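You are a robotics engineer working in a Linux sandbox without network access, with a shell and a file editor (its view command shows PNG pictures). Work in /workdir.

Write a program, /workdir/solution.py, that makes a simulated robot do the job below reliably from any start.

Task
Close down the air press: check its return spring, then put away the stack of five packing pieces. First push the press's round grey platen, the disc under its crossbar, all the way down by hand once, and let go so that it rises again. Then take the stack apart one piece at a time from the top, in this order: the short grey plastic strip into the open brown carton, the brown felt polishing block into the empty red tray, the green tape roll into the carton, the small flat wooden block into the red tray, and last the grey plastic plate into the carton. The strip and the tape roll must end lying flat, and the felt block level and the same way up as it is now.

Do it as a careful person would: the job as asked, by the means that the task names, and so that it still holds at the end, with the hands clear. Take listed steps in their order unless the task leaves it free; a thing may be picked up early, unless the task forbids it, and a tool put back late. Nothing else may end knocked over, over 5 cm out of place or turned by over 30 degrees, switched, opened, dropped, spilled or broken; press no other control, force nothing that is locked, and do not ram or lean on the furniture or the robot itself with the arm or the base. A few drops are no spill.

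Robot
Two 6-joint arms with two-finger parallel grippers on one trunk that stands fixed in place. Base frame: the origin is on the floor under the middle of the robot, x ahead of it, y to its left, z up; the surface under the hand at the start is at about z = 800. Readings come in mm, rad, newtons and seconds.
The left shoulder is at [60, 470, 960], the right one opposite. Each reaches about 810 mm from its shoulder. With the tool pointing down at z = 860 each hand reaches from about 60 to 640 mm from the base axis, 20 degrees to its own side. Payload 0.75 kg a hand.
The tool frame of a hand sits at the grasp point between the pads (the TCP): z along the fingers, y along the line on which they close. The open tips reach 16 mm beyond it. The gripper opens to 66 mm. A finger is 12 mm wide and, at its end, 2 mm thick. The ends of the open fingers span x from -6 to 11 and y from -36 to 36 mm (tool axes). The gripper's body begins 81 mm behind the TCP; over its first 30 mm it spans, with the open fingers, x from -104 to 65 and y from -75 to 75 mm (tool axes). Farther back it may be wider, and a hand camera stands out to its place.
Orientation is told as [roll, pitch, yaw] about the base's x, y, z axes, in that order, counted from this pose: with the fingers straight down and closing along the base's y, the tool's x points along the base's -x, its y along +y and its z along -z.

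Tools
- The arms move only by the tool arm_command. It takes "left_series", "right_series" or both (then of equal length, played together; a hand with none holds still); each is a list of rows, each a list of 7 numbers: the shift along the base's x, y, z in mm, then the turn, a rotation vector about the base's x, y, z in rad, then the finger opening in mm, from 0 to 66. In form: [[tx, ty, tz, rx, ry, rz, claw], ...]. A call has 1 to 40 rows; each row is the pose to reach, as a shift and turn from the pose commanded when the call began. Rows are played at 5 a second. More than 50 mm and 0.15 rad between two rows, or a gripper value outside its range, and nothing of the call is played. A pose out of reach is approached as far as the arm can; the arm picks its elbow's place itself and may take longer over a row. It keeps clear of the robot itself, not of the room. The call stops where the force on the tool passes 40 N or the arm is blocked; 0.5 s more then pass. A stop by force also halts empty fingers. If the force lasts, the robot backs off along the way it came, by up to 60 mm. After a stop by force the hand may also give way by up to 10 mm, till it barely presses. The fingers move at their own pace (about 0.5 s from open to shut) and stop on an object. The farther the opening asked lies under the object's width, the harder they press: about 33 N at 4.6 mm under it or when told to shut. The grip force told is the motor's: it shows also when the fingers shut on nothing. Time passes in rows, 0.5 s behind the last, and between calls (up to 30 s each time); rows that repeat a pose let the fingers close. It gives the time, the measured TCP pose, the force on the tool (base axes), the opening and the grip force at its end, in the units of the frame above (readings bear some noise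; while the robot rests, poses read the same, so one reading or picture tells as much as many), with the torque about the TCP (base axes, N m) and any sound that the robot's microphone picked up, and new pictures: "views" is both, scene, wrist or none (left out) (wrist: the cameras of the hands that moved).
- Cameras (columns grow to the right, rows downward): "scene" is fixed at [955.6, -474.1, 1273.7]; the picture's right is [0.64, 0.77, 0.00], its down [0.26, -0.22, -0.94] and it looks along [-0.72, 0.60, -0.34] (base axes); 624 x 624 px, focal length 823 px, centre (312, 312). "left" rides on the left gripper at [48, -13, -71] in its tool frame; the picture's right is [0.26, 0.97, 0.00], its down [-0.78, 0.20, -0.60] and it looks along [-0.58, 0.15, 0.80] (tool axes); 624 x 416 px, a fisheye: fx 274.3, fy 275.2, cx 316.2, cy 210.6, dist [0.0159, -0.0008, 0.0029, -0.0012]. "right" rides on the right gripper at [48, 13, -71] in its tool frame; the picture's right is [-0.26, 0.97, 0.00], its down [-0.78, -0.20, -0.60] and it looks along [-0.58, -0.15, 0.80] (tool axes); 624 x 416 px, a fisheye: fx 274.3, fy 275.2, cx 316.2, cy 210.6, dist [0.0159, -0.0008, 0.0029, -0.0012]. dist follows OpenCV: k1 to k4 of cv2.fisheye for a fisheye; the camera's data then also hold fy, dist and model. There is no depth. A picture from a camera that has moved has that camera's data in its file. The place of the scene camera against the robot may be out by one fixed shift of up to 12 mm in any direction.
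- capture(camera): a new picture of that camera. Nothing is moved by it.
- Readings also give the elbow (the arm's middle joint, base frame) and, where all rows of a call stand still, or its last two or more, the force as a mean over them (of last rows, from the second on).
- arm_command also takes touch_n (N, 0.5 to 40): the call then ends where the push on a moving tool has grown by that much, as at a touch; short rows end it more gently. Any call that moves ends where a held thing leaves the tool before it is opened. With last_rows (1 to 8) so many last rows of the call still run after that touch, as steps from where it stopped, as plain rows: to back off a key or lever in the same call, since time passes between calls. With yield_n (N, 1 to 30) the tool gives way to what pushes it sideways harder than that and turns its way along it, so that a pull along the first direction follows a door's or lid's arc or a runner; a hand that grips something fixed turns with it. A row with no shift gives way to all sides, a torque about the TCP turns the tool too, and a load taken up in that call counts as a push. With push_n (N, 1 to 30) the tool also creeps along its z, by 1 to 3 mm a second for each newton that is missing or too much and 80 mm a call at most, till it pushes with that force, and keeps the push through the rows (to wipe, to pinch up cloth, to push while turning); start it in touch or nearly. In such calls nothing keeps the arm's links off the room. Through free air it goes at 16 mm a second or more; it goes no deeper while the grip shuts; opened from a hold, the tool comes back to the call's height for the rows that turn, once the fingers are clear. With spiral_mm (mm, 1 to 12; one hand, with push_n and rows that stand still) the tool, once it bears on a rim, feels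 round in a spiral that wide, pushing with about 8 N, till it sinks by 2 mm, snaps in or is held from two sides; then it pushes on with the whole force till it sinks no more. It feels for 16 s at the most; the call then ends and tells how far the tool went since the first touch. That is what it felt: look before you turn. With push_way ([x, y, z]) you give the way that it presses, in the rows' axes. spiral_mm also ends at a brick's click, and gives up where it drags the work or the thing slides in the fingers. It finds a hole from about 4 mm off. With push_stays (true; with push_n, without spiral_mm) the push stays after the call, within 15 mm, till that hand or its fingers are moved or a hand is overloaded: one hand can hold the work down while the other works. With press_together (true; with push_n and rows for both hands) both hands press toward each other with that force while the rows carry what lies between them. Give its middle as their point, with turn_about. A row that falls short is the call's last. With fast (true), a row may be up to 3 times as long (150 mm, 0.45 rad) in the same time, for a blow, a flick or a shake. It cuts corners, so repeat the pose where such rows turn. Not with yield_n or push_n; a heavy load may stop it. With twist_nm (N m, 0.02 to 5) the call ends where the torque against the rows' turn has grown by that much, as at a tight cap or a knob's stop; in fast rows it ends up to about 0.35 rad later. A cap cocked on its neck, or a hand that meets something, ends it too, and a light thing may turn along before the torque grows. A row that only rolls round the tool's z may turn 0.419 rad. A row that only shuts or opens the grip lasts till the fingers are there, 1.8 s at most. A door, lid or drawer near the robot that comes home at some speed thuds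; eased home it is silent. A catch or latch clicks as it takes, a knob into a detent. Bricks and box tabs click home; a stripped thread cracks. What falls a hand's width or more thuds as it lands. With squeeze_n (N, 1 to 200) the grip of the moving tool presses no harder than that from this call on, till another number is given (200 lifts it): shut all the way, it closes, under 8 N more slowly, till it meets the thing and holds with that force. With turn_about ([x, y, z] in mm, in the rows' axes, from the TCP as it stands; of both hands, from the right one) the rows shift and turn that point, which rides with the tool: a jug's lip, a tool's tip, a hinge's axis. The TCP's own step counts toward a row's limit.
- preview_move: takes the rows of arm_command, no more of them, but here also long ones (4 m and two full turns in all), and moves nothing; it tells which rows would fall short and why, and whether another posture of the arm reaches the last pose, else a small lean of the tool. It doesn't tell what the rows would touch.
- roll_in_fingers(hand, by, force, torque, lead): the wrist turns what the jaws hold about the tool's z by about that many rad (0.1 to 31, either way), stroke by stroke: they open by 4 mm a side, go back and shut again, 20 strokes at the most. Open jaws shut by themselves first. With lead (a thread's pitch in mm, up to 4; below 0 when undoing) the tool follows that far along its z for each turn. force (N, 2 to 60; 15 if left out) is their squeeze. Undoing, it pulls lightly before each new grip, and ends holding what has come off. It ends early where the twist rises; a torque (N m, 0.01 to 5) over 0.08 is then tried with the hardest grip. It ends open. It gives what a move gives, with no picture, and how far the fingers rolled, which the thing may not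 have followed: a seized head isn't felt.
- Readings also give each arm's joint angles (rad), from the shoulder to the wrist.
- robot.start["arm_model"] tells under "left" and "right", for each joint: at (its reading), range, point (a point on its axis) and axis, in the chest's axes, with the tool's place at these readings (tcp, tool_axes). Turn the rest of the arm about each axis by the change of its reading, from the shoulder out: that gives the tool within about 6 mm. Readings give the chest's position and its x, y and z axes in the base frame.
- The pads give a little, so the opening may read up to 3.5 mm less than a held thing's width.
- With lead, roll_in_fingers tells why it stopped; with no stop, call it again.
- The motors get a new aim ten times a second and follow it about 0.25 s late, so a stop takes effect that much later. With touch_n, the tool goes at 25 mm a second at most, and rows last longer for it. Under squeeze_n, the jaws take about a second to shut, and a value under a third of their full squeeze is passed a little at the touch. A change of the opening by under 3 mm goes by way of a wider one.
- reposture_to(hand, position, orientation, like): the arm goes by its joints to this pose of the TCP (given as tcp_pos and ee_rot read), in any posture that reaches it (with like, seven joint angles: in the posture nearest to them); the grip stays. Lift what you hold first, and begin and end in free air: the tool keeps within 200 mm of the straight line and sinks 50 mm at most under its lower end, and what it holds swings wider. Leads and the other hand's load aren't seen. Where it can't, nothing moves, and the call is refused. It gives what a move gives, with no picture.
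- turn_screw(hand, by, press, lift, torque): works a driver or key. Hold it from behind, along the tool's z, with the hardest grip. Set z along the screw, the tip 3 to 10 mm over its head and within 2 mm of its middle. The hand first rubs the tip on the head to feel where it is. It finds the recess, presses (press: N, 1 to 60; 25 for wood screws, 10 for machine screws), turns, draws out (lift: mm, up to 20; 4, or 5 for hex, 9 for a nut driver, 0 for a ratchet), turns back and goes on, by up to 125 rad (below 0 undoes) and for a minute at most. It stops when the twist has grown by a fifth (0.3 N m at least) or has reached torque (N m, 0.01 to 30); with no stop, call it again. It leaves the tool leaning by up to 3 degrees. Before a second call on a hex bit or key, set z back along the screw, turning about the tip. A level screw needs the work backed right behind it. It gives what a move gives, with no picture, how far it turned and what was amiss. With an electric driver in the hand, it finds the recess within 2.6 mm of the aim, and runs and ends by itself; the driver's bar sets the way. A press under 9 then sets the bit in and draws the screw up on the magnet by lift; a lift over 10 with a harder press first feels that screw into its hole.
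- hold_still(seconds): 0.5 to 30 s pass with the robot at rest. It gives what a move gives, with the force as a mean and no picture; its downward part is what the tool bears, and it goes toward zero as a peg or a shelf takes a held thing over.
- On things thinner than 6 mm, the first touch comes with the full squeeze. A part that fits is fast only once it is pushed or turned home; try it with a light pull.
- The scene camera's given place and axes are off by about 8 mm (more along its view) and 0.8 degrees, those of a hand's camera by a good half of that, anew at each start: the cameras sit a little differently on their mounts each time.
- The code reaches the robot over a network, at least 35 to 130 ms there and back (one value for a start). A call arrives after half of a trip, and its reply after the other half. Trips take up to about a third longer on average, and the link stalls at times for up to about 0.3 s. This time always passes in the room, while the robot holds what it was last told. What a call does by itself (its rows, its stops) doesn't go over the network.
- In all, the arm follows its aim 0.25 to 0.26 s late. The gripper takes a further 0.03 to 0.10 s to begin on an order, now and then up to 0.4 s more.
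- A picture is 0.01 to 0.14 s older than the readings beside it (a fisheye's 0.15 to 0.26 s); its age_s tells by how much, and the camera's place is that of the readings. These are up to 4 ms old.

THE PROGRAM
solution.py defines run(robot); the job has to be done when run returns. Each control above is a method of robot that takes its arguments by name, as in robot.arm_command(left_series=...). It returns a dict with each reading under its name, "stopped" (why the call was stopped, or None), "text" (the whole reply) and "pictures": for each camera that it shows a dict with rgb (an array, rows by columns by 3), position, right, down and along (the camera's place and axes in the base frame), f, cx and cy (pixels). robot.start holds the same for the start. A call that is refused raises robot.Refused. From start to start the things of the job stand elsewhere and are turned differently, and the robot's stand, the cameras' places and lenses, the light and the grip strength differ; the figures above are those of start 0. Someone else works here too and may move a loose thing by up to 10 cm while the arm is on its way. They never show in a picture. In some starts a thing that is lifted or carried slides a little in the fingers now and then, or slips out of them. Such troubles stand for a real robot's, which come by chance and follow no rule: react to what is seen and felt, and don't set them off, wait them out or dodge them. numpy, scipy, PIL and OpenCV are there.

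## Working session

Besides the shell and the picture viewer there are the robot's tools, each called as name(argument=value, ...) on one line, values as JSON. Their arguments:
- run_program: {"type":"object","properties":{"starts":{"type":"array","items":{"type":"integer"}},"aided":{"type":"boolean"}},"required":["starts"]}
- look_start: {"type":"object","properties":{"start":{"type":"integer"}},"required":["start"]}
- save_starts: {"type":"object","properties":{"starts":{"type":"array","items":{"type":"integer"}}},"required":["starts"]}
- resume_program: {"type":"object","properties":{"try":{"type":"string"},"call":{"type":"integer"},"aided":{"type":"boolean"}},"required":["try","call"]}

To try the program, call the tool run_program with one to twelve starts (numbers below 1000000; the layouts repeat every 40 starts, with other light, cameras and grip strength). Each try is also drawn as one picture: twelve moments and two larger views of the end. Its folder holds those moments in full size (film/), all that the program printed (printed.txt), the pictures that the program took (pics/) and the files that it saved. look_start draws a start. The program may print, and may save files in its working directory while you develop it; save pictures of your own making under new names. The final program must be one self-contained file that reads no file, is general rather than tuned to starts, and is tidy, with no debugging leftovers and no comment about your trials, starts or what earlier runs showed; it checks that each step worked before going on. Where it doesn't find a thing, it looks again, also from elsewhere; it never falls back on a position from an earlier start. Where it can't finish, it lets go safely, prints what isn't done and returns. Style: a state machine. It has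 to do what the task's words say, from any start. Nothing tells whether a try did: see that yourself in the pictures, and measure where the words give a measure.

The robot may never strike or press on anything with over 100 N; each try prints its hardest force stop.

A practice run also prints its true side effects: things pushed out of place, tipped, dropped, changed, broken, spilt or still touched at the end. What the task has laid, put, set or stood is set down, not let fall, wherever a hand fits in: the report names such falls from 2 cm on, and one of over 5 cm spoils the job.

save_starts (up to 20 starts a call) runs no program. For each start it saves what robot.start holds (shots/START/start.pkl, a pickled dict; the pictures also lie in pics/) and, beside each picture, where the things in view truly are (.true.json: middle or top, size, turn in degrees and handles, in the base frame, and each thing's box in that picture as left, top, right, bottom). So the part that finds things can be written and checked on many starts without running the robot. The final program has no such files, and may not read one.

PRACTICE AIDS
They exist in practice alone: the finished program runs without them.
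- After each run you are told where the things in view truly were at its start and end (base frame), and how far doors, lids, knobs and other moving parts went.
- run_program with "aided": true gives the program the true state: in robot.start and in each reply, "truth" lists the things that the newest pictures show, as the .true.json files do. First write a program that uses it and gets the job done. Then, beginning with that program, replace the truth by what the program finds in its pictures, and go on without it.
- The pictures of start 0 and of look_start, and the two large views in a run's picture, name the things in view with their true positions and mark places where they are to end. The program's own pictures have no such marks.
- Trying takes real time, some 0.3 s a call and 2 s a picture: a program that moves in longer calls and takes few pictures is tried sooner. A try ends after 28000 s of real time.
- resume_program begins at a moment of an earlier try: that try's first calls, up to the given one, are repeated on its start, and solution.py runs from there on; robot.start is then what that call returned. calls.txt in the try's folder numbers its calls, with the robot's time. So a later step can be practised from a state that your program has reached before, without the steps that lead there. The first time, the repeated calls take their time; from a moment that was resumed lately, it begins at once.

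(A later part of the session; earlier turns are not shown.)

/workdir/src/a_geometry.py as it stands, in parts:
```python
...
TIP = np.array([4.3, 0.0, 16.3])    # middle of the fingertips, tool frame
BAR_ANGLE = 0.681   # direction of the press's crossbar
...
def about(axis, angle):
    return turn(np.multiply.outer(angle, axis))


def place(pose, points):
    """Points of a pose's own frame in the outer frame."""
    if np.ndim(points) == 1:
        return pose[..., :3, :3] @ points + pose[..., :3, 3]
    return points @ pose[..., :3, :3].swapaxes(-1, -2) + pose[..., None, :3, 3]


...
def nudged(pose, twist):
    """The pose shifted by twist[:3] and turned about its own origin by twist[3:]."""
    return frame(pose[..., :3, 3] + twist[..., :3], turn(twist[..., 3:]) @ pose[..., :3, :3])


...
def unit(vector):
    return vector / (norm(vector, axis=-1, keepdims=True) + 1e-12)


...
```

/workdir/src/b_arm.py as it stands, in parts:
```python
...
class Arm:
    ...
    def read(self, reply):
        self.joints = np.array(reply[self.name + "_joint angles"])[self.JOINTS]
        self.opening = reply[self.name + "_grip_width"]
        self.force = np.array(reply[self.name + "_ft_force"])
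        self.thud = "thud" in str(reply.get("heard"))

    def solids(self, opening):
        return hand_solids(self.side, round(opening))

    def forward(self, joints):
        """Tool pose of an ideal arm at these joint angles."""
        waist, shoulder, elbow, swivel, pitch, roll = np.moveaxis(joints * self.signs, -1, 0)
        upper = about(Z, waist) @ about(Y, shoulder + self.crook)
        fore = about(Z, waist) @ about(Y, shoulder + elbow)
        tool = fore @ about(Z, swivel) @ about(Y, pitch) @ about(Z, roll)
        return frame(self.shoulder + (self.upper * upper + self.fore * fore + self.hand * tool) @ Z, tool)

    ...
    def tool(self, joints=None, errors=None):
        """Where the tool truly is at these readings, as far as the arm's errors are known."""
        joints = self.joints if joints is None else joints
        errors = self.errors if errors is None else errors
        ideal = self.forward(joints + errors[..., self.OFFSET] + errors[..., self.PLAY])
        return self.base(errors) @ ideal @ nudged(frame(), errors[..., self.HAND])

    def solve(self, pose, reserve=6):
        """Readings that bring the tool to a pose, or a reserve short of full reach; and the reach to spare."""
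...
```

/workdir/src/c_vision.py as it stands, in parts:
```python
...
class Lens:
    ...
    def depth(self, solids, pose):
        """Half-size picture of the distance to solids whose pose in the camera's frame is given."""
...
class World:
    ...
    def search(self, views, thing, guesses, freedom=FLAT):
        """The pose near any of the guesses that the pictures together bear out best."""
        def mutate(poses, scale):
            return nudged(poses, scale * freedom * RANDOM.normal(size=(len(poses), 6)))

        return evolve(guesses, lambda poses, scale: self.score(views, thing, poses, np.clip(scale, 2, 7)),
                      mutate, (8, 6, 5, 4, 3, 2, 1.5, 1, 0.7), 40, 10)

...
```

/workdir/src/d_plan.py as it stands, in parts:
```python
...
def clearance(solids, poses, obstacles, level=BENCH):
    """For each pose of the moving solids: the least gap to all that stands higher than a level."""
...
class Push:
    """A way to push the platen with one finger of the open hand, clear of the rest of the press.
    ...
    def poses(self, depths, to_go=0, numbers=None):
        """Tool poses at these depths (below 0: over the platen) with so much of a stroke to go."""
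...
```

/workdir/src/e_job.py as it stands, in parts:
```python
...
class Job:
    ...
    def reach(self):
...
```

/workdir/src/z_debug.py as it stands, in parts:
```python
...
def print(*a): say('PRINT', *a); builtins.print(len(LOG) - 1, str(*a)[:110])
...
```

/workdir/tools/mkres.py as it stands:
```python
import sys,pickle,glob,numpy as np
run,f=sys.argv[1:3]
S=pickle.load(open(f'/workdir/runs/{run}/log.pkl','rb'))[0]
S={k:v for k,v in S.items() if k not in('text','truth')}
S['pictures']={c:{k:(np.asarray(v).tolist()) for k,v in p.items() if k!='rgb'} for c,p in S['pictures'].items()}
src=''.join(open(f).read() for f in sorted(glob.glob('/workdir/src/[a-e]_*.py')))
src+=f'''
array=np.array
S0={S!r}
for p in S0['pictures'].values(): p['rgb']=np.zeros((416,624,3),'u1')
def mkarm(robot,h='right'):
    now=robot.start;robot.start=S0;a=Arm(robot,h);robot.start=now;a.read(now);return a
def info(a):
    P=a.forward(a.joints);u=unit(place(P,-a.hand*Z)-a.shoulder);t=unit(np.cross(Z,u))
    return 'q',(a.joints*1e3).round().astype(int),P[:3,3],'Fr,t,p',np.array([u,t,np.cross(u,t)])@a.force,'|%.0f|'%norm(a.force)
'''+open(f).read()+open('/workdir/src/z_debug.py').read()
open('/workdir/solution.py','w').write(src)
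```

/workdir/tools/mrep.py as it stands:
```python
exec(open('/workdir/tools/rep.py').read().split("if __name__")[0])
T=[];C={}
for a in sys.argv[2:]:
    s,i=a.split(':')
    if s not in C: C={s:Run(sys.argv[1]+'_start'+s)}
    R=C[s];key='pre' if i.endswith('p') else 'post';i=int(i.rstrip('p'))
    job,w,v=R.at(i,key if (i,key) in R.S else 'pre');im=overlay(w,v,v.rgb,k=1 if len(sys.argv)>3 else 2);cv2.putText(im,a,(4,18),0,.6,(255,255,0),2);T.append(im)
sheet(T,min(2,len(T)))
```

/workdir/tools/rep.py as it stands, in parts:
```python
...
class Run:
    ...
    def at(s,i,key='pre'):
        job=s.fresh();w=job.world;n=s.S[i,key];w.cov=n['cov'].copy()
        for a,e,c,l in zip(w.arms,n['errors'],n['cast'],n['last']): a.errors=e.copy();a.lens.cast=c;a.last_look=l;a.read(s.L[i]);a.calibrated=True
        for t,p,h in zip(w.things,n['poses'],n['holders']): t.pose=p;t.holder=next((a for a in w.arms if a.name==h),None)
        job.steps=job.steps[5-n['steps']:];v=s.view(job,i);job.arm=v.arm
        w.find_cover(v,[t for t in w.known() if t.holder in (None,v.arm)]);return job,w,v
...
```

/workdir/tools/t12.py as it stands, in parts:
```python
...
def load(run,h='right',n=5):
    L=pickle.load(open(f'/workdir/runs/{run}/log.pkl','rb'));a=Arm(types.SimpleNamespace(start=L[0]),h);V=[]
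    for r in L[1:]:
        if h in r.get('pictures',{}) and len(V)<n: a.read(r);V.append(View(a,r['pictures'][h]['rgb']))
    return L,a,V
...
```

```bash
cd /workdir && for s in 19 2 9 10 3 12 5 8; do echo "== $s"; sed -n '/ push /,/PLAN/p' runs/035_start$s/notes.txt | grep -v look | cut -c1-90 | head -22 | tr '\n' ';' | sed 's/STOP F at[^;]*;/X;/g'; echo; done; cat tools/t18.py tools/t9.py
```

```text
== 19
28 push right 2.3 [ -1.    8.3  23.1 -31.4  22.3  22.4  41. ];29  d-1.5 at 9,25 F-18,17;30  d41.2 at 4,26 F11,21;31  d41.3 at 6,26 F-12,22;32 STOP stopped in row 8 (right hand): F at 43 N  8;32 SOUND heard: thud;33  d43.8 at 7,30 F14,18;34 STOP stopped in row 7 (right hand): F at 40 N  8;35  d43.7 at 8,31 F4,19;36 STOP stopped in row 8 (right hand): F at 40 N  8;37  d44.7 at 9,34 F17,18;38 STOP stopped in row 8 (right hand): F at 46 N  8;39 STOP stopped in row 7 (right hand): F at 40 N  8;40  d46.7 at 4,25 F-0,32;41  d72.6 at 6,51 F-8,28;41 PRINT Setback in 'push_platen': the finger is not on the platen;42 STOP stopped in row 2 (right hand): F at 40 N  15;43 STOP stopped in row 5 (right hand): F at 40 N  15;44 STOP stopped in row 6 (right hand): F at 40 N  15;44 PRINT Setback in 'recover': stopped in row 6 (right hand): the force on the tool passed;46 survey red t[ 375.  -320.6  816. ] y12 t0; carto[496.2  -5.  822.5] y-35 t0; strip[ 460;47 STOP stopped in row 4 (right hand): F at 40 N  18;
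== 2
28 push right 4.5 [ -1.    6.3  23.7 -33.8  26.5  16.2  52.3];29  d-1.0 at 7,27 F20,13;30  d35.1 at 4,26 F24,22;31  d35.3 at 5,26 F-3,23;32 STOP stopped in row 8 (right hand): F at 40 N  8;33  d45.5 at 5,29 F6,19;34 STOP stopped in row 8 (right hand): F at 41 N  8;34 SOUND heard: thud;35  d47.5 at 6,32 F18,20;36  d67.5 at 4,34 F-1,33;37 STOP stopped in row 2 (right hand): F at 45 N  2;38  d47.4 at 6,33 F12,13;39  d67.5 at 5,33 F18,30;40 STOP stopped in row 2 (right hand): F at 44 N  2;41  d45.9 at 6,33 F4,15;42  d67.3 at 5,34 F-10,28;43 STOP stopped in row 2 (right hand): F at 43 N  2;44  d48.2 at 6,33 F6,16;45  d66.9 at 5,34 F24,30;46 STOP stopped in row 2 (right hand): F at 44 N  2;47 PLATEN down True;48  d30.4 at 4,33 F13,9;
== 9
29 push right 8.2 [ -1.    6.3  20.6 -40.6  31.1   8.6  70.8];30  d1.0 at 5,20 F14,16;31  d36.6 at 5,18 F-1,22;32  d36.6 at 5,20 F3,22;33 SOUND heard: thud;33  d71.6 at 4,19 F4,28;34 PLATEN down True;35  d44.7 at 6,18 F16,12;36  d-43.8 at 11,30 F18,-8;37 PLATEN down False;38 PLAN strip right w18 m4.5 [ 362.3 -137.6  893. ] y-90 t17;
== 10
28 push right 8.6 [ -1.    1.3  21.6 -40.8  30.2   9.5  76.3];29  d0.1 at 0,23 F11,14;30  d36.3 at 0,22 F12,21;31  d37.0 at 0,22 F2,23;32 SOUND heard: thud;32  d70.5 at 0,24 F6,28;33 PLATEN down True;34  d45.7 at 0,23 F3,12;35  d11.8 at 1,22 F-2,1;36  d-45.9 at 7,31 F2,-7;37 PLATEN down False;38 PLAN strip right w18 m4.3 [ 361.5 -138.   895.5] y-91 t17;
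== 3
28 push right -0.3 [ -1.   -3.5  23.8 -35.   45.4  11.   35.4];29  d-0.4 at -3,26 F-13,15;30  d34.8 at -8,24 F-14,23;31  d33.9 at -6,26 F-9,23;32  d68.2 at -7,25 F2,23;33 STOP stopped in row 2 (right hand): F at 40 N  2;34  d37.2 at -5,24 F10,19;35 STOP stopped in row 8 (right hand): F at 41 N  8;36 PLATEN down False;37  d30.2 at -7,23 F12,8;38  d-41.7 at 2,34 F-2,-8;39 PLATEN down False;41 PLAN strip left w18 m1.8 [407.4 -78.8 895.9] y-90 t34;
== 12
28 push right -1.2 [ -1.   -4.7  23.3 -34.2  47.   17.3  35.3];29  d-0.6 at -4,25 F-5,15;30  d38.1 at -9,25 F12,20;31  d33.9 at -6,25 F12,23;32  d66.1 at -7,26 F3,30;33 STOP stopped in row 2 (right hand): F at 44 N  2;33 SOUND heard: thud;34 STOP stopped in row 4 (right hand): F at 40 N  8;35  d35.5 at -6,24 F6,21;36  d65.4 at -6,26 F-8,31;37 STOP stopped in row 2 (right hand): F at 42 N  2;38 STOP stopped in row 4 (right hand): F at 40 N  8;39  d35.8 at -5,24 F4,22;40 STOP stopped in row 8 (right hand): F at 44 N  8;41  d34.9 at -6,22 F-6,22;42 STOP stopped in row 8 (right hand): F at 40 N  8;43  d35.4 at -7,19 F5,22;44  d65.4 at -8,25 F-2,33;45  d69.5 at -9,29 F-13,33;46 STOP stopped in row 2 (right hand): F at 51 N  2;47 PLATEN down True;48  d29.3 at -8,31 F13,11;
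== 5
28 push left 6.8 [   1.     4.9   23.2   31.3 -146.8  -30.4   62.9];29  d-3.6 at 4,24 F20,13;30  d38.6 at 4,26 F-4,25;31  d38.4 at 3,24 F-26,24;32 STOP stopped in row 2 (left hand): F at 47 N  8;33  d28.4 at 4,24 F11,23;34 STOP stopped in row 6 (left hand): F at 40 N  8;35  d40.4 at 4,24 F7,22;36 SOUND heard: thud;36  d67.3 at 5,25 F4,28;37 PLATEN down False;38 STOP stopped in row 4 (left hand): F at 40 N  8;39  d45.5 at 2,25 F8,12;40  d18.3 at 3,23 F-10,3;41  d-48.7 at 4,28 F14,-8;42 PLATEN down False;43 PLAN strip left w18 m4.4 [371.2 -26.3 893. ] y90 t17;
== 8
28 push right 5.5 [ -1.    5.9  23.1 -39.2  34.3  10.   57.5];29  d-0.0 at 5,25 F-15,16;30  d38.3 at 3,26 F-6,22;31  d37.1 at 3,27 F2,21;32 SOUND heard: thud;32  d69.6 at 3,27 F2,30;33 PLATEN down True;34  d45.6 at 6,26 F5,12;35  d10.2 at 9,26 F19,-1;36  d-46.3 at 13,35 F19,-7;37 PLATEN down False;39 PLAN strip left w18 m3.3 [360.9 -77.1 895.9] y-90 t34;
__name__='x';exec(open('/workdir/tools/rep.py').read())
run,h,side,i0,i1=sys.argv[1],sys.argv[2],*map(int,sys.argv[3:6])
R=Run(run);job,w,v=R.at(max(i for i in R.pics if i<=i0),'post');a=v.arm
for i in range(i0,i1+1):
    r=R.L[i];a.read(r);u=unit(a.reach(a.joints));T=a.tool();p=place(inv(job.press.pose)@T,TIP+side*Y*a.opening/2)
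    print(i,'d%.1f'%(153-p[2]),'w',a.opening,r[h+'_finger_force'],'out_z %.2f x_z %.2f z_z %.2f'%(side*T[2,1],T[2,0],T[2,2]),'F %.0f %.0f %.0f'%(u@a.force,unit(np.cross(Z,u))@a.force,unit(Z-u[2]*u)@a.force),'sh %.3f bend %.3f'%(a.joints[1],a.joints[2]-a.crook),'STOP' if r['stopped'] else '',r.get('heard',''))
exec(open('/workdir/tools/dev.py').read())
for hnd,xy in [('left',(651,-43)),('right',(651,-43)),('left',(651,-93)),('right',(651,-93)),('right',(651,-143)),('right',(701,-143)),('right',(701,-93)),('right',(751,-193))]:
    a=Arm(types.SimpleNamespace(start=start(0)),hnd);press=make_press();press.pose=frame(xy+(800,));t0=time.time()
    if len(sys.argv)>1: press.body=[b for i,b in enumerate(press.body) if str(i) not in sys.argv[1:]]
    p=Push(a,press);P=p.poses([0,38,70],[38,0,0]);z=P[:,:3,2]
    w=sorted((round(clearance([h],P,[types.SimpleNamespace(pose=press.pose,body=[b])],862).min(),1),i,j) for i,h in enumerate(a.solids(66)) for j,b in enumerate(press.body))[:4]
    print(hnd,xy,'%.1f'%p.merit,p.numbers[:3],np.degrees(p.numbers[3:]).round(),'tilt',np.degrees(np.arccos(-z[::2,2])).round(),'head',np.degrees(np.arctan2(z[::2,1],z[::2,0])).round(),[tuple(map(float,x)) for x in w],'%.0fs'%(time.time()-t0),flush=True)
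```

```bash
cd /workdir && python tools/t18.py 035_start19 right -1 28 44; python tools/t18.py 035_start12 right -1 28 34;  python tools/t18.py 035_start2 right -1 28 37; python tools/mrep.py 035 19:23 19:25 2:25 2:47 12:25 12:47 || grep look runs/035_start19/notes.txt | head
```

```text
28 d-9.8 w 66.0 0.1 out_z 0.32 x_z -0.89 z_z -0.31 F -16 1 5 sh 1.030 bend 0.479  
29 d-1.5 w 66.0 0.2 out_z 0.34 x_z -0.88 z_z -0.32 F -18 0 17 sh 1.042 bend 0.479  
30 d41.2 w 66.0 0.1 out_z 0.17 x_z -0.77 z_z -0.61 F 11 -1 21 sh 1.028 bend 0.425  
31 d41.3 w 66.0 0.0 out_z 0.36 x_z -0.86 z_z -0.37 F -12 3 22 sh 1.089 bend 0.502  
32 d57.9 w 66.0 0.0 out_z 0.16 x_z -0.77 z_z -0.62 F 13 1 5 sh 1.051 bend 0.429 STOP thud
33 d43.8 w 66.0 0.1 out_z 0.35 x_z -0.86 z_z -0.37 F 14 2 18 sh 1.091 bend 0.500  
34 d51.8 w 66.0 0.3 out_z 0.27 x_z -0.79 z_z -0.55 F 6 1 4 sh 1.054 bend 0.467 STOP 
35 d43.7 w 66.0 0.1 out_z 0.35 x_z -0.86 z_z -0.37 F 4 2 19 sh 1.091 bend 0.504  
36 d52.3 w 66.0 0.1 out_z 0.25 x_z -0.79 z_z -0.56 F 21 2 4 sh 1.066 bend 0.436 STOP 
37 d44.7 w 66.0 0.1 out_z 0.36 x_z -0.86 z_z -0.37 F 17 3 18 sh 1.093 bend 0.500  
38 d64.3 w 66.0 0.2 out_z 0.18 x_z -0.76 z_z -0.62 F 11 0 1 sh 1.072 bend 0.411 STOP 
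39 d50.6 w 66.0 0.0 out_z 0.34 x_z -0.82 z_z -0.46 F 3 2 4 sh 1.089 bend 0.465 STOP 
40 d46.7 w 62.9 0.0 out_z 0.32 x_z -0.85 z_z -0.41 F -0 2 32 sh 1.091 bend 0.478  
41 d72.6 w 66.0 0.1 out_z 0.13 x_z -0.74 z_z -0.65 F -8 8 28 sh 1.065 bend 0.422  
42 d71.5 w 66.0 0.1 out_z 0.13 x_z -0.75 z_z -0.65 F -24 -0 2 sh 1.058 bend 0.432 STOP 
43 d59.1 w 66.0 0.0 out_z 0.13 x_z -0.75 z_z -0.65 F -15 -1 3 sh 1.026 bend 0.458 STOP 
44 d57.3 w 66.0 0.1 out_z 0.12 x_z -0.75 z_z -0.65 F -31 -2 5 sh 1.007 bend 0.488 STOP 
28 d-8.2 w 65.9 0.0 out_z 0.03 x_z -0.96 z_z -0.29 F -29 -0 5 sh 1.051 bend 0.436  
29 d-0.6 w 65.9 0.1 out_z 0.04 x_z -0.95 z_z -0.30 F -5 1 15 sh 1.073 bend 0.411  
30 d38.1 w 64.6 0.0 out_z -0.11 x_z -0.80 z_z -0.58 F 12 -0 20 sh 1.052 bend 0.363  
31 d33.9 w 65.9 0.1 out_z 0.07 x_z -0.94 z_z -0.33 F 12 1 23 sh 1.112 bend 0.432  
32 d66.1 w 65.9 0.1 out_z -0.09 x_z -0.79 z_z -0.60 F 3 2 30 sh 1.098 bend 0.356  
33 d58.3 w 65.9 0.2 out_z -0.08 x_z -0.80 z_z -0.60 F -9 0 5 sh 1.094 bend 0.342 STOP thud
34 d48.3 w 65.9 0.1 out_z -0.02 x_z -0.85 z_z -0.53 F -6 2 5 sh 1.077 bend 0.396 STOP 
28 d-8.6 w 66.0 0.2 out_z 0.35 x_z -0.87 z_z -0.35 F -28 1 5 sh 0.956 bend 0.602  
29 d-1.0 w 66.0 0.2 out_z 0.37 x_z -0.86 z_z -0.36 F 20 2 13 sh 0.969 bend 0.600  
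30 d35.1 w 66.0 0.1 out_z 0.17 x_z -0.76 z_z -0.63 F 24 2 22 sh 0.962 bend 0.516  
31 d35.3 w 66.0 0.0 out_z 0.39 x_z -0.83 z_z -0.40 F -3 3 23 sh 1.021 bend 0.595  
32 d57.6 w 66.0 0.5 out_z 0.22 x_z -0.75 z_z -0.62 F 1 0 3 sh 0.998 bend 0.535 STOP 
33 d45.5 w 66.0 0.0 out_z 0.39 x_z -0.82 z_z -0.41 F 6 1 19 sh 1.026 bend 0.610  
34 d59.6 w 66.0 0.1 out_z 0.21 x_z -0.75 z_z -0.63 F 25 0 1 sh 0.995 bend 0.541 STOP thud
35 d47.5 w 66.0 0.1 out_z 0.39 x_z -0.82 z_z -0.41 F 18 1 20 sh 1.035 bend 0.600  
36 d67.5 w 66.0 0.1 out_z 0.16 x_z -0.73 z_z -0.66 F -1 5 33 sh 1.005 bend 0.520  
37 d66.5 w 66.0 0.0 out_z 0.14 x_z -0.74 z_z -0.66 F 14 3 5 sh 1.002 bend 0.521 STOP 
25  look pr:765/870
27  look pr:767/800
50  look pr:775/854
52  look pr:690/787
78  look pr:752/837
80  look pr:702/760
111  look pr:768/830
113  look pr:714/774Traceback (most recent call last):
  File "/workdir/tools/mrep.py", line 7, in <module>
    job,w,v=R.at(i,key if (i,key) in R.S else 'pre');im=overlay(w,v,v.rgb,k=1 if len(sys.argv)>3 else 2);cv2.putText(im,a,(4,18),0,.6,(255,255,0),2);T.append(im)
            ~~~~^^^^^^^^^^^^^^^^^^^^^^^^^^^^^^^^^^^^
  File "<string>", line 10, in at
KeyError: (23, 'pre')
```

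View /workdir/tmp/a.png

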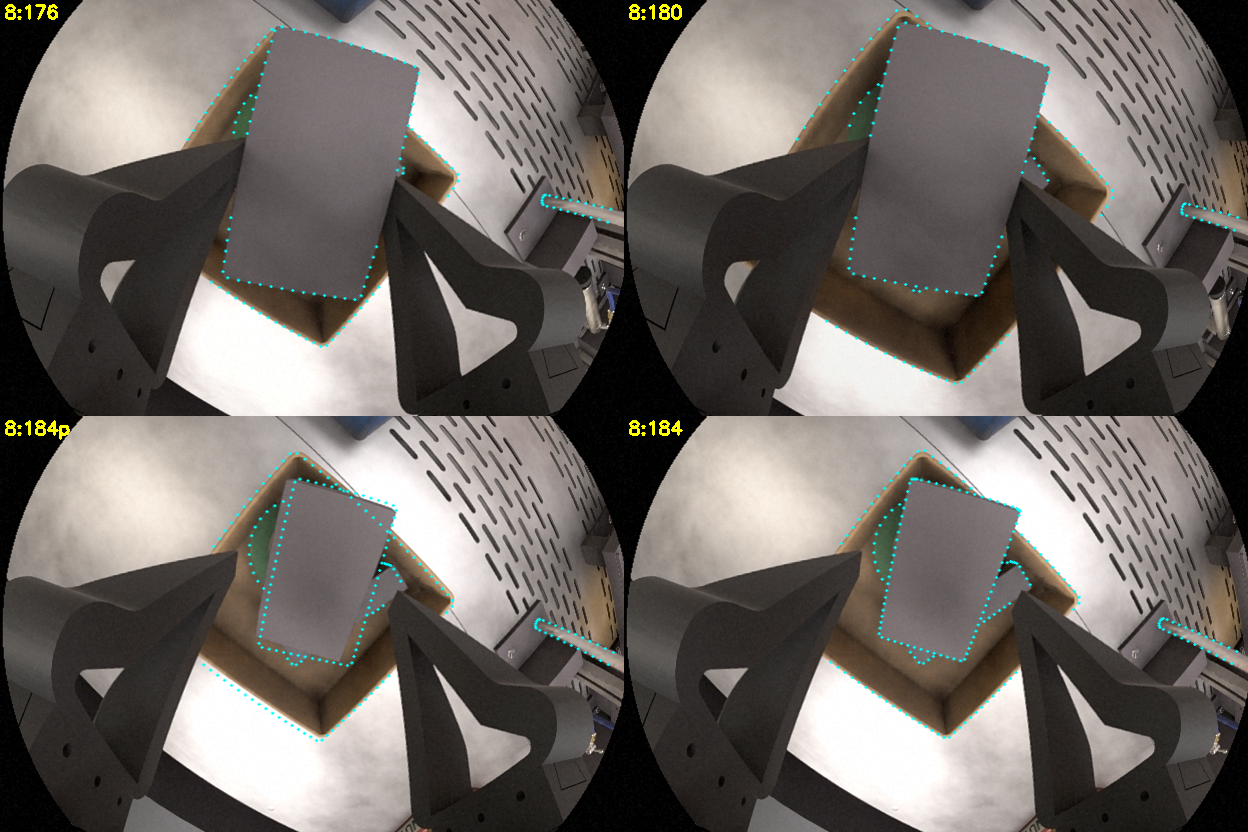

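```bash
cd /workdir && python tools/mrep.py 035 19:27 2:27 2:47 12:47 5:37 3:36; python - <<'E'
import pickle
L=pickle.load(open('/workdir/runs/035_start19/log.pkl','rb'))
print(L[32]['text']);print(L[31]['text'])
E
```

```text
time: 127.3
left_tcp_pos: [251.4, 451.5, 1103.6]
left_ee_rot: [-0.011, -0.011, 0.038]
left_ft_force: [2.3, 0.3, 3.5]
left_ft_torque: [-0.06, 0.26, -0.08]
left_grip_width: 66.0
left_finger_force: 0.2
left_joint angles: [0.087, -0.546, 0.0, 1.929, 0.009, 1.747, 0.126]
left_elbow: [-45.0, 479.1, 1247.0]
right_tcp_pos: [717.4, -134.3, 903.3]
right_ee_rot: [-0.215, -0.892, 0.461]
right_ft_force: [9.7, 7.5, 6.7]
right_ft_torque: [-0.33, 0.1, -0.39]
right_grip_width: 66.0
right_finger_force: 0.0
right_joint angles: [0.548, 1.051, 0.0, 0.625, -0.482, 0.644, 0.452]
right_elbow: [307.9, -318.8, 1057.0]
right joints allow a turn about the tool's z of: [2.618, -3.491]
chest position: [-0.5, -0.1, 960.0]
chest axes: [[1.0, 0.0, 0.0004], [0.0, 1.0, 0.0], [-0.0004, 0.0, 1.0]]
heard: thud
stops so far: 1, the hardest at 43 N
stopped in row 8 (right hand): the force on the tool passed its limit at 43 N (the readings are from after the stop); the commanded pose is now the measured one
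time: 124.7
left_tcp_pos: [251.5, 451.4, 1103.6]
left_ee_rot: [-0.012, -0.011, 0.038]
left_ft_force: [4.1, -0.2, 0.6]
left_ft_torque: [0.02, -0.07, 0.06]
left_grip_width: 66.0
left_finger_force: 0.0
left_joint angles: [0.087, -0.546, 0.0, 1.929, 0.01, 1.747, 0.126]
left_elbow: [-43.9, 479.2, 1246.8]
right_tcp_pos: [723.0, -134.3, 909.4]
right_ee_rot: [-0.731, -1.061, 0.771]
right_ft_force: [-12.3, -5.4, 22.0]
right_ft_torque: [-0.4, 0.49, 0.03]
right_grip_width: 66.0
right_finger_force: 0.0
right_joint angles: [0.621, 1.089, 0.0, 0.698, -1.236, 0.639, 1.072]
right_elbow: [298.9, -298.9, 1045.9]
right joints allow a turn about the tool's z of: [1.92, -4.189]
chest position: [-0.7, -0.1, 960.0]
chest axes: [[1.0, 0.0, 0.0007], [0.0, 1.0, 0.0], [-0.0007, 0.0, 1.0]]
```

View /workdir/tmp/a.png

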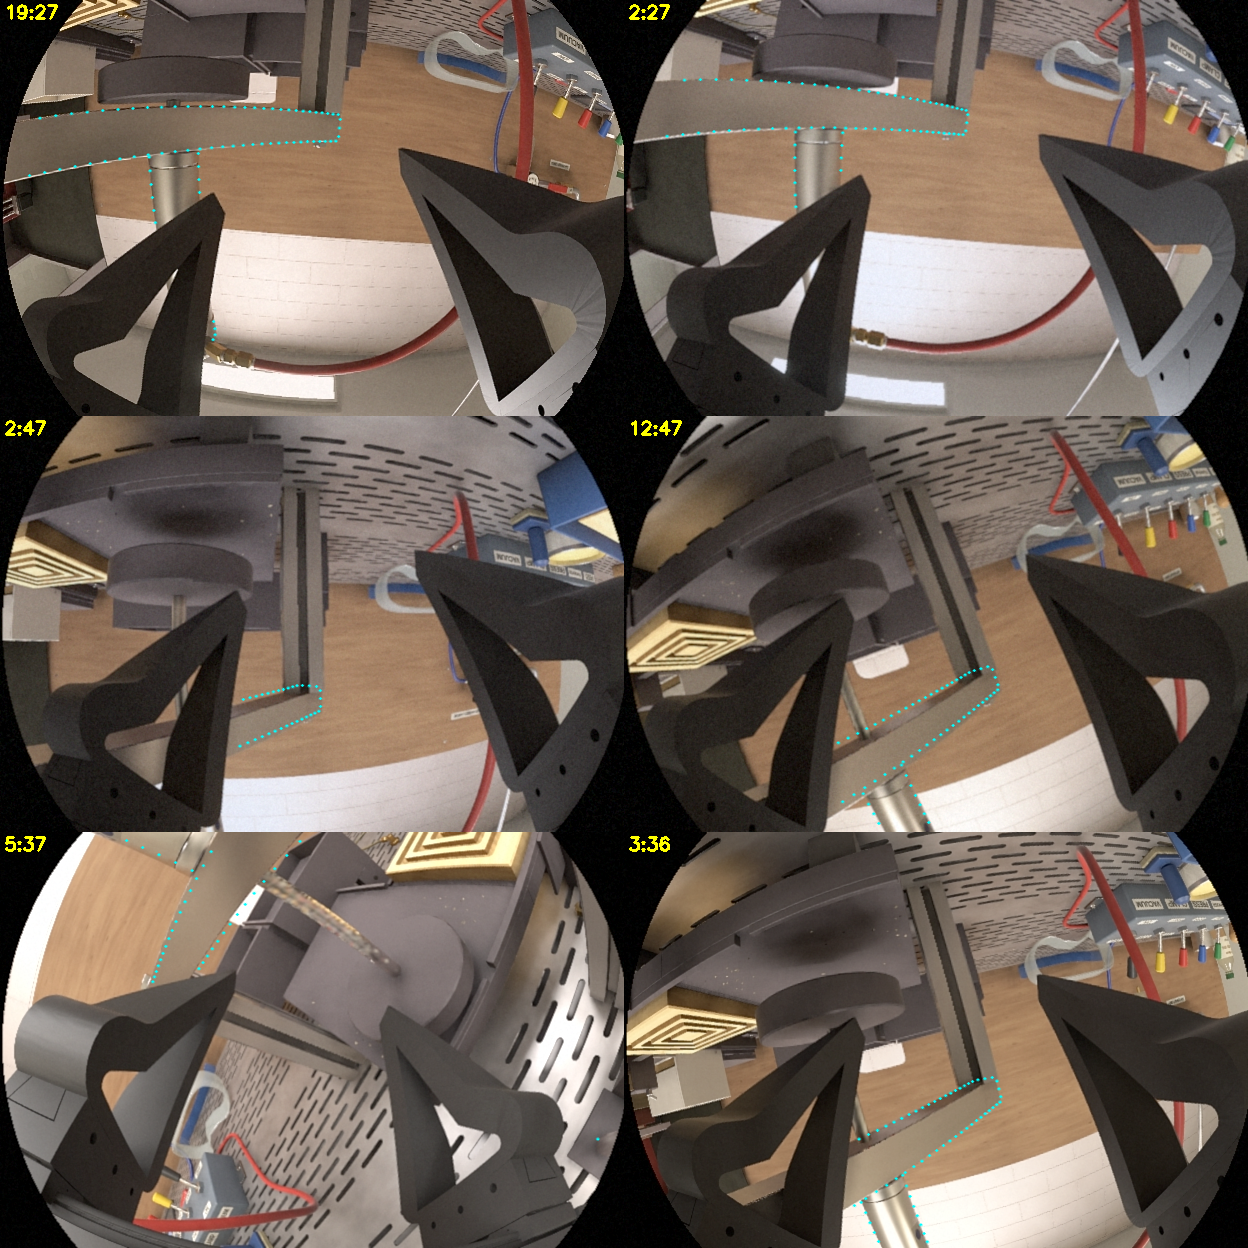

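```bash
cd /workdir && cat > tools/t22.py <<'E'
exec(open('/workdir/tools/rep.py').read().split("if __name__")[0])
run,h,side,i0,i1=sys.argv[1],sys.argv[2],*map(int,sys.argv[3:6])
R=Run(run);job,w,v=R.at(max(i for i in R.pics if i<=i0),'post');a=v.arm;aim=None
for i in range(i0,i1+1):
    r=R.L[i];a.read(r);u=unit(a.reach(a.joints));T=a.tool();p=place(inv(job.press.pose)@T,TIP+side*Y*a.opening/2)@about(Z,BAR_ANGLE)
    c=place(inv(job.press.pose)@T,TIP+5.1*X+side*Y*a.opening/2)@about(Z,BAR_ANGLE)
    s=''
    if aim is not None:
        aim=nudged(aim,np.array(r['args'][h+'_series'][-1][:6]));e=a.errors;a.errors=0*e;q=a.solve(aim)[0];a.errors=e
        s=(1000*(a.joints-q)).round()
    if r['stopped']: aim=a.forward(a.joints);s='STOP '+r['stopped'][11:16]
    g=sorted((round(float(clearance([hh],T[None],[types.SimpleNamespace(pose=job.press.pose,body=[b])],862).min()),1),k,j) for k,hh in enumerate(a.solids(66)) for j,b in enumerate(job.press.body))[:2]
    print(i,'d%.1f'%(153-p[2]),p[:2],'corner',c,'F %.0f %.0f %.0f'%(u@a.force,unit(np.cross(Z,u))@a.force,unit(Z-u[2]*u)@a.force),s,r.get('heard',''),g)
E
python tools/t22.py 035_start19 right -1 28 41; python tools/t22.py 035_start2 right -1 28 49;  python tools/t22.py 035_start12 right -1 28 46
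```

```text
28 d-9.8 [ 9.2 25.2] corner [  6.9  24.9 158.3] F -16 1 5   [(12.0, 0, 4), (13.1, 0, 0)]
29 d-1.5 [ 9.3 25.2] corner [  6.9  24.8 150. ] F -18 0 17   [(14.4, 0, 0), (15.5, 0, 4)]
30 d41.2 [ 3.9 25.5] corner [  0.7  26.1 107.8] F 11 -1 21   [(10.0, 6, 5), (11.3, 0, 0)]
31 d41.3 [ 6.  26.1] corner [  3.4  25.8 107.3] F -12 3 22   [(2.3, 2, 5), (4.4, 4, 5)]
32 d57.9 [ 5.4 31. ] corner [ 2.2 31.6 91.2] F 13 1 5 STOP row 8 thud [(10.4, 2, 5), (12.0, 4, 5)]
33 d43.8 [ 7.4 30.1] corner [  4.8  29.8 104.8] F 14 2 18 [  7. -61.  -5. -21.  -8. -31.]  [(1.3, 2, 5), (3.7, 4, 5)]
34 d51.8 [ 7.  30.3] corner [ 3.9 30.5 97.1] F 6 1 4 STOP row 7  [(9.3, 2, 5), (10.7, 4, 5)]
35 d43.7 [ 7.6 31.1] corner [  5.   30.8 104.9] F 4 2 19 [  8. -69.   1. -42. -11.  -9.]  [(1.3, 2, 5), (3.3, 4, 5)]
36 d52.3 [ 9.2 33.8] corner [ 6.1 34.  96.6] F 21 2 4 STOP row 8  [(9.9, 2, 5), (12.3, 4, 5)]
37 d44.7 [ 9.2 34.3] corner [  6.6  33.9 103.9] F 17 3 18 [ 11. -67.  -0. -28. -14. -28.]  [(1.7, 2, 5), (3.7, 4, 5)]
38 d64.3 [ 7.9 38.5] corner [ 4.7 39.  84.8] F 11 0 1 STOP row 8  [(6.3, 2, 5), (7.9, 4, 5)]
39 d50.6 [ 2.6 26.4] corner [-0.3 26.3 98.2] F 3 2 4 STOP row 7  [(2.0, 2, 5), (3.5, 4, 5)]
40 d46.7 [ 4.4 26.5] corner [  1.8  26.5 101.9] F -0 2 32 [ -3. -70. -26.  63.   9. -74.]  [(1.2, 2, 5), (3.4, 4, 5)]
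41 d72.6 [ 6.  51.3] corner [ 2.7 52.  76.6] F -8 8 28 [ 36. -98. -13. -17. -22. -43.]  [(0.4, 2, 5), (2.4, 4, 5)]
28 d-8.6 [ 5.9 25.3] corner [  3.4  24.9 157.2] F -28 1 5   [(12.7, 0, 4), (13.8, 0, 0)]
29 d-1.0 [ 6.6 26.6] corner [  4.   26.1 149.6] F 20 2 13   [(13.9, 6, 5), (15.2, 0, 4)]
30 d35.1 [ 3.6 26.1] corner [  0.3  26.7 114. ] F 24 2 22   [(9.7, 6, 5), (10.9, 6, 6)]
31 d35.3 [ 4.9 26.5] corner [  2.1  26.  113.5] F -3 3 23   [(9.1, 2, 5), (11.1, 4, 5)]
32 d57.6 [ 4.3 28.8] corner [ 1.  29.1 91.5] F 1 0 3 STOP row 8  [(11.0, 6, 5), (11.4, 2, 5)]
33 d45.5 [ 5.  28.8] corner [  2.1  28.4 103.3] F 6 1 19 [  3. -64.  -8. -25. -13. -32.]  [(1.8, 2, 5), (3.7, 4, 5)]
34 d59.6 [ 4.7 30.8] corner [ 1.4 31.2 89.6] F 25 0 1 STOP row 8 thud [(10.0, 2, 5), (11.1, 4, 5)]
35 d47.5 [ 6.3 32. ] corner [  3.4  31.5 101.3] F 18 1 20 [  8. -65.  -8. -28. -12. -36.]  [(1.0, 2, 5), (2.9, 4, 5)]
36 d67.5 [ 3.9 33.8] corner [ 0.5 34.4 81.7] F -1 5 33 [  17. -113.  -14.  -57.  -25.  -30.]  [(8.1, 4, 5), (8.5, 2, 5)]
37 d66.5 [ 4.5 34.4] corner [ 1.1 35.1 82.7] F 14 3 5 STOP row 2  [(9.0, 2, 5), (9.1, 4, 5)]
38 d47.4 [ 6.4 32.9] corner [  3.6  32.4 101.4] F 12 2 13 [  9. -49. -10. -23. -14. -31.]  [(0.9, 2, 5), (2.8, 4, 5)]
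39 d67.5 [ 5.1 33.4] corner [ 1.7 34.  81.8] F 18 6 30 [  18. -105.  -20.  -66.  -30.  -35.]  [(7.9, 4, 5), (8.7, 2, 5)]
40 d60.7 [ 6.3 33.5] corner [ 2.9 34.1 88.5] F 7 2 7 STOP row 2  [(11.3, 2, 5), (12.8, 4, 5)]
41 d45.9 [ 5.8 32.9] corner [  2.9  32.4 102.9] F 4 2 15 [  9. -49.  -4. -25. -14. -32.]  [(1.8, 2, 5), (3.7, 4, 5)]
42 d67.3 [ 4.7 33.8] corner [ 1.4 34.4 81.9] F -10 2 28 [  15. -103.  -14.  -53.  -36.  -40.]  [(7.8, 4, 5), (9.1, 2, 5)]
43 d60.1 [ 6.1 33.4] corner [ 2.8 33.9 89.1] F 9 1 6 STOP row 2  [(11.4, 2, 5), (13.1, 4, 5)]
44 d48.2 [ 6.2 32.7] corner [  3.4  32.3 100.6] F 6 2 16 [  8. -46. -14.  -9. -14. -43.]  [(0.8, 2, 5), (2.7, 4, 5)]
45 d66.9 [ 4.6 34.2] corner [ 1.2 34.7 82.3] F 24 6 30 [  17. -104.  -16.  -62.  -36.  -32.]  [(7.9, 4, 5), (8.5, 2, 5)]
46 d66.4 [ 4.4 33.6] corner [ 1.  34.2 82.8] F -6 1 5 STOP row 2  [(8.7, 4, 5), (10.1, 2, 5)]
47 d51.2 [ 7.1 34.5] corner [ 3.8 35.  97.9] F -9 1 7 [  4. -16.  -5. -17.   0.   2.]  [(14.3, 6, 5), (15.8, 0, 6)]
48 d30.4 [ 4.4 33.2] corner [  1.7  32.8 118.3] F 13 3 9 [ 11. -34.   0. -33. -11.  -5.]  [(11.3, 0, 6), (11.6, 0, 5)]
49 d-40.3 [10.1 33.4] corner [  7.8  32.9 188.8] F -3 -1 -8 [ -4.  50. -26.  14.  -1. -25.]  [(18.8, 0, 4), (21.6, 0, 0)]
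28 d-8.2 [-4.7 25.5] corner [ -6.   26.3 156.3] F -29 -0 5   [(11.5, 0, 4), (12.7, 0, 0)]
29 d-0.6 [-3.7 25.5] corner [ -5.1  26.2 148.7] F -5 1 15   [(12.5, 0, 4), (14.3, 0, 0)]
30 d38.1 [-8.5 26.1] corner [-10.9  28.  110.8] F 12 -0 20   [(3.6, 0, 0), (7.4, 4, 1)]
31 d33.9 [-6.5 24.7] corner [ -8.   25.4 114.3] F 12 1 23   [(2.7, 2, 5), (5.5, 4, 5)]
32 d66.1 [-7.2 25.8] corner [-9.6 27.6 82.8] F 3 2 30   [(2.2, 0, 0), (3.0, 4, 5)]
33 d58.3 [-5.2 26.6] corner [-7.7 28.4 90.6] F -9 0 5 STOP row 2 thud [(2.8, 0, 0), (4.1, 4, 0)]
34 d48.3 [-5.4 27.7] corner [ -7.7  29.1 100.4] F -6 2 5 STOP row 4  [(9.6, 2, 5), (9.7, 0, 0)]
35 d35.5 [-5.4 24.2] corner [ -7.   25.1 112.7] F 6 -0 21 [ -5. -79.  -3. -23. -21. -12.]  [(3.7, 2, 5), (5.0, 4, 5)]
36 d65.4 [-6.3 26.4] corner [-8.7 28.4 83.6] F -8 3 31 [   7. -122.   -2.  -74.  -51.  -30.]  [(1.9, 0, 0), (3.6, 4, 0)]
37 d65.5 [-6.6 30.4] corner [-9.  32.6 83.6] F -12 2 6 STOP row 2  [(1.7, 0, 0), (2.6, 4, 0)]
38 d49.6 [-5.7 24.8] corner [-8.  26.3 99.1] F -9 0 5 STOP row 4  [(7.3, 0, 0), (10.3, 4, 5)]
39 d35.8 [-5.3 24. ] corner [ -6.9  24.9 112.4] F 4 -3 22 [ -6. -81.  -0. -20. -25. -22.]  [(4.1, 2, 5), (4.8, 4, 5)]
40 d56.9 [-4.7 24.8] corner [-7.  26.5 92. ] F 21 3 5 STOP row 8  [(2.5, 0, 0), (4.5, 4, 0)]
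41 d34.9 [-5.8 22.2] corner [ -7.4  22.9 113.4] F -6 -2 22 [ -6. -74.  -4. -26. -13. -36.]  [(4.9, 4, 5), (5.4, 2, 5)]
42 d58.3 [-6.8 24.4] corner [-9.2 26.1 90.6] F -8 1 5 STOP row 8  [(2.4, 0, 0), (4.4, 4, 0)]
43 d35.4 [-6.8 19.2] corner [ -8.4  20.  112.8] F 5 -2 22 [-10. -79.   1. -34. -17. -21.]  [(4.6, 4, 5), (7.8, 2, 5)]
44 d65.4 [-8.4 24.8] corner [-10.9  26.6  83.5] F -2 4 33 [   9. -120.    7.  -88.  -40.  -39.]  [(1.7, 0, 0), (3.6, 4, 0)]
45 d69.5 [-8.7 28.8] corner [-11.2  31.   79.6] F -13 8 33 [  14. -124.   15.  -79.  -40.  -14.]  [(1.0, 4, 0), (3.7, 0, 0)]
46 d62.0 [-7.4 30.7] corner [-9.8 32.9 87.1] F -22 2 9 STOP row 2  [(1.9, 0, 0), (2.8, 4, 0)]
```

```bash
cd /workdir && cat > tools/t23.py <<'E'
exec(open('/workdir/tools/rep.py').read().split("if __name__")[0])
import re
run=sys.argv[1];R=Run(run)
l=next(l for l in open(f'runs/{run}/notes.txt') if ' push ' in l);n=np.array(re.search(r'\[(.*)\]',l).group(1).split(),float)/[1,1,1,57,57,57,100];i0=int(l.split()[0])
job,w,v=R.at(max(i for i in R.pics if i<=i0),'post');a=v.arm
p=Push.__new__(Push);p.arm,p.press,p.numbers=a,job.press,n
np.set_printoptions(precision=0)
for d,t in((0,40),(40,0),(39,40),(79,0),(70,0)):
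    P=p.poses([d],[t]);print(d,t,1000*a.solve(P)[0][0],a.solve(P)[1],clearance(a.solids(66),P,[job.press],862))
for i in map(int,sys.argv[2:]):
    a.read(R.L[i]);print(i,'%.1f'%p.depth(),1000*a.joints,np.array(R.L[i]['args'][a.name+'_series'][-1][:3]))
E
python tools/t23.py 035_start2 29 30 31 32 33 34 35 36 37 38 39 40 41; python tools/t23.py 035_start19 29 30 31 32 33 34 35;  python tools/t23.py 035_start12 29 30 31 32 34 35 36 38 39
```

```text
0 40 [  694.   972.   792. -1162.   743.  1085.] [26.] [13.]
40 0 [ 615.  972.  712. -487.  716.  580.] [20.] [8.]
39 40 [  693.  1030.   792. -1175.   734.  1090.] [26.] [6.]
79 0 [ 611. 1029.  712. -481.  689.  577.] [20.] [-2.]
70 0 [ 612. 1016.  712. -482.  696.  578.] [20.] [7.]
29 -1.0 [  698.   969.   796. -1164.   742.  1080.] [ -4.  -4. -46.]
30 35.1 [ 621.  962.  712. -490.  740.  574.] [-18.  -2. -62.]
31 35.3 [  698.  1021.   791. -1152.   745.  1073.] [13.  0.  9.]
32 57.6 [ 637.  998.  731. -586.  717.  630.] [-18.  -4. -52.]
33 45.5 [  698.  1026.   806. -1150.   728.  1079.] [ -2. -12. -49.]
34 59.6 [ 635.  995.  737. -562.  707.  621.] [-16.  -3. -50.]
35 47.5 [  703.  1035.   796. -1150.   731.  1073.] [ -1. -14. -51.]
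36 67.5 [ 627. 1005.  716. -473.  721.  583.] [-16.  -2. -45.]
37 66.5 [ 625. 1002.  717. -459.  716.  578.] [ -9.  -5. -31.]
38 47.4 [  703.  1030.   805. -1154.   723.  1084.] [  3. -16. -36.]
39 67.5 [ 627. 1004.  724. -485.  707.  579.] [-17.  -3. -55.]
40 60.7 [ 625.  993.  726. -475.  702.  571.] [ -9.  -5. -32.]
41 45.9 [  703.  1023.   815. -1159.   721.  1084.] [  1. -16. -37.]
0 40 [  618.  1043.   676. -1224.   645.  1059.] [17.] [12.]
40 0 [ 537. 1043.  596. -471.  646.  430.] [12.] [9.]
39 40 [  617.  1101.   676. -1241.   637.  1064.] [17.] [4.]
79 0 [ 533. 1100.  596. -463.  619.  424.] [12.] [-3.]
70 0 [ 534. 1087.  596. -464.  627.  426.] [12.] [5.]
29 -1.5 [  620.  1042.   675. -1220.   644.  1042.] [ -3.  -4. -47.]
30 41.2 [ 541. 1028.  621. -475.  660.  428.] [-18. -11. -67.]
31 41.3 [  621.  1089.   698. -1236.   639.  1072.] [13. 10. 13.]
32 57.9 [ 548. 1051.  625. -482.  644.  452.] [-17. -12. -58.]
33 43.8 [  625.  1091.   696. -1220.   635.  1059.] [  1.  -5. -46.]
34 51.8 [ 579. 1054.  663. -738.  616.  616.] [-17. -12. -59.]
35 43.7 [  627.  1091.   700. -1236.   634.  1077.] [ -1.  -7. -53.]
0 40 [  768.  1069.   619. -1229.   742.  1447.] [13.] [12.]
40 0 [ 689. 1068.  539. -567.  720.  960.] [8.] [1.]
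39 40 [  767.  1125.   619. -1240.   733.  1450.] [13.] [0.]
79 0 [ 685. 1125.  539. -561.  694.  958.] [8.] [-6.]
70 0 [ 686. 1112.  539. -562.  701.  958.] [8.] [1.]
29 -0.6 [  771.  1073.   607. -1218.   744.  1431.] [ -2.  -3. -45.]
30 38.1 [ 695. 1052.  559. -572.  735.  963.] [-13.  -9. -67.]
31 33.9 [  771.  1112.   628. -1237.   742.  1449.] [7. 8. 9.]
32 66.1 [ 693. 1098.  552. -571.  714.  953.] [-11. -10. -56.]
34 48.3 [ 721. 1077.  592. -757.  698. 1059.] [ -6.  -6. -46.]
35 35.5 [  764.  1101.   642. -1215.   719.  1463.] [ -5.  -7. -54.]
36 65.4 [ 691. 1091.  564. -567.  698.  970.] [-11. -10. -59.]
38 49.6 [ 717. 1079.  592. -761.  696. 1077.] [ -4.  -7. -40.]
39 35.8 [  763.  1100.   644. -1211.   716.  1452.] [ -7.  -5. -54.]
```

```bash
cd /workdir && cat tools/mkres2.py; cat tmp/exp13.py; ls runs | tail -30
```

```text
import sys,pickle,subprocess,numpy as np
run,f=sys.argv[1:3]
st=pickle.load(open(f'/workdir/runs/{run}/state.pkl','rb'))
st=[x.tolist() if hasattr(x,'tolist') else x for x in st]
open('/workdir/tmp/_e.py','w').write(f'ST={st!r}\n'+open(f).read())
subprocess.run(['python','/workdir/tools/mkres.py',run,'/workdir/tmp/_e.py'])
def run(robot):
    a=mkarm(robot,ST[1]);a.errors,a.aim,a.stiction=map(np.array,ST[2:5]);press=make_press();press.pose=np.array(ST[5])
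    p=Push(a,press);say(p.merit,p.numbers*[1,1,1,57,57,57,100])
    def do(f,*x,**k):
        try: f(*x,**k);return True
        except Blocked: return False
    def short(ok):
        u=unit(a.reach(a.joints));t=unit(np.cross(Z,u))
        return ('' if ok else 'TRIP%s/%d '%((LOG[-1]['stopped'] or '')[15:17].strip(),len(LOG[-1]['args']['right_series'])))+'d%.1f s%d b%d F%.0f,%.0f'%(p.depth(),a.joints[1]*1e3-1000,(a.joints[2]-a.crook)*1e3,u@a.force,np.cross(u,t)@a.force)+'T'*a.thud
    do(a.move,shifted(a.tool(),30*Z),10);do(a.move,p.poses([-30],38)[0],10)
    for i in range(4):
        if do(a.move,p.poses([-9],38)[0],8,within=2.5): break
    say(short(do(p.stroke)))
    for rep in range(9):
      for name,flex,rows,d0,E,end,l0,l1 in (('A',.002,6,40,80,80,25,30),('B',.002,6,43,85,85,22,27),('C',.002,5,36,72,72,24,31),('D',.002,6,36,73,73,21,34),('E',.002,6,37,75,81,21,30)):
        p.FLEX=flex;out=[]
        for i in range(4):
            ok=do(p.glide,d0,E-d0);out.append(short(ok).split()[0] if ok else 'X')
            if ok: break
        d=np.linspace(d0,end,rows+1)[1:];ok=do(p.bear,d,E-d,np.linspace(l0,l1,rows));out.append(short(ok))
        if ok and p.depth()<68.5:
            d=d[-1:]+71-p.depth();ok=do(p.bear,d,E-d,np.array([l1+1.]));out.append(short(ok))
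        say('R',name,' | '.join(out))
020_start3
021_start1
022_start3
023_start3
024_start3
025_start3
026_start0
027_start1
027_start2
027_start3
027_start4
028_start4
029_start2
030_start2
031_start3
032_start3
033_start3
034_start3
035_start10
035_start11
035_start12
035_start13
035_start19
035_start2
035_start3
035_start5
035_start6
035_start7
035_start8
035_start9
```

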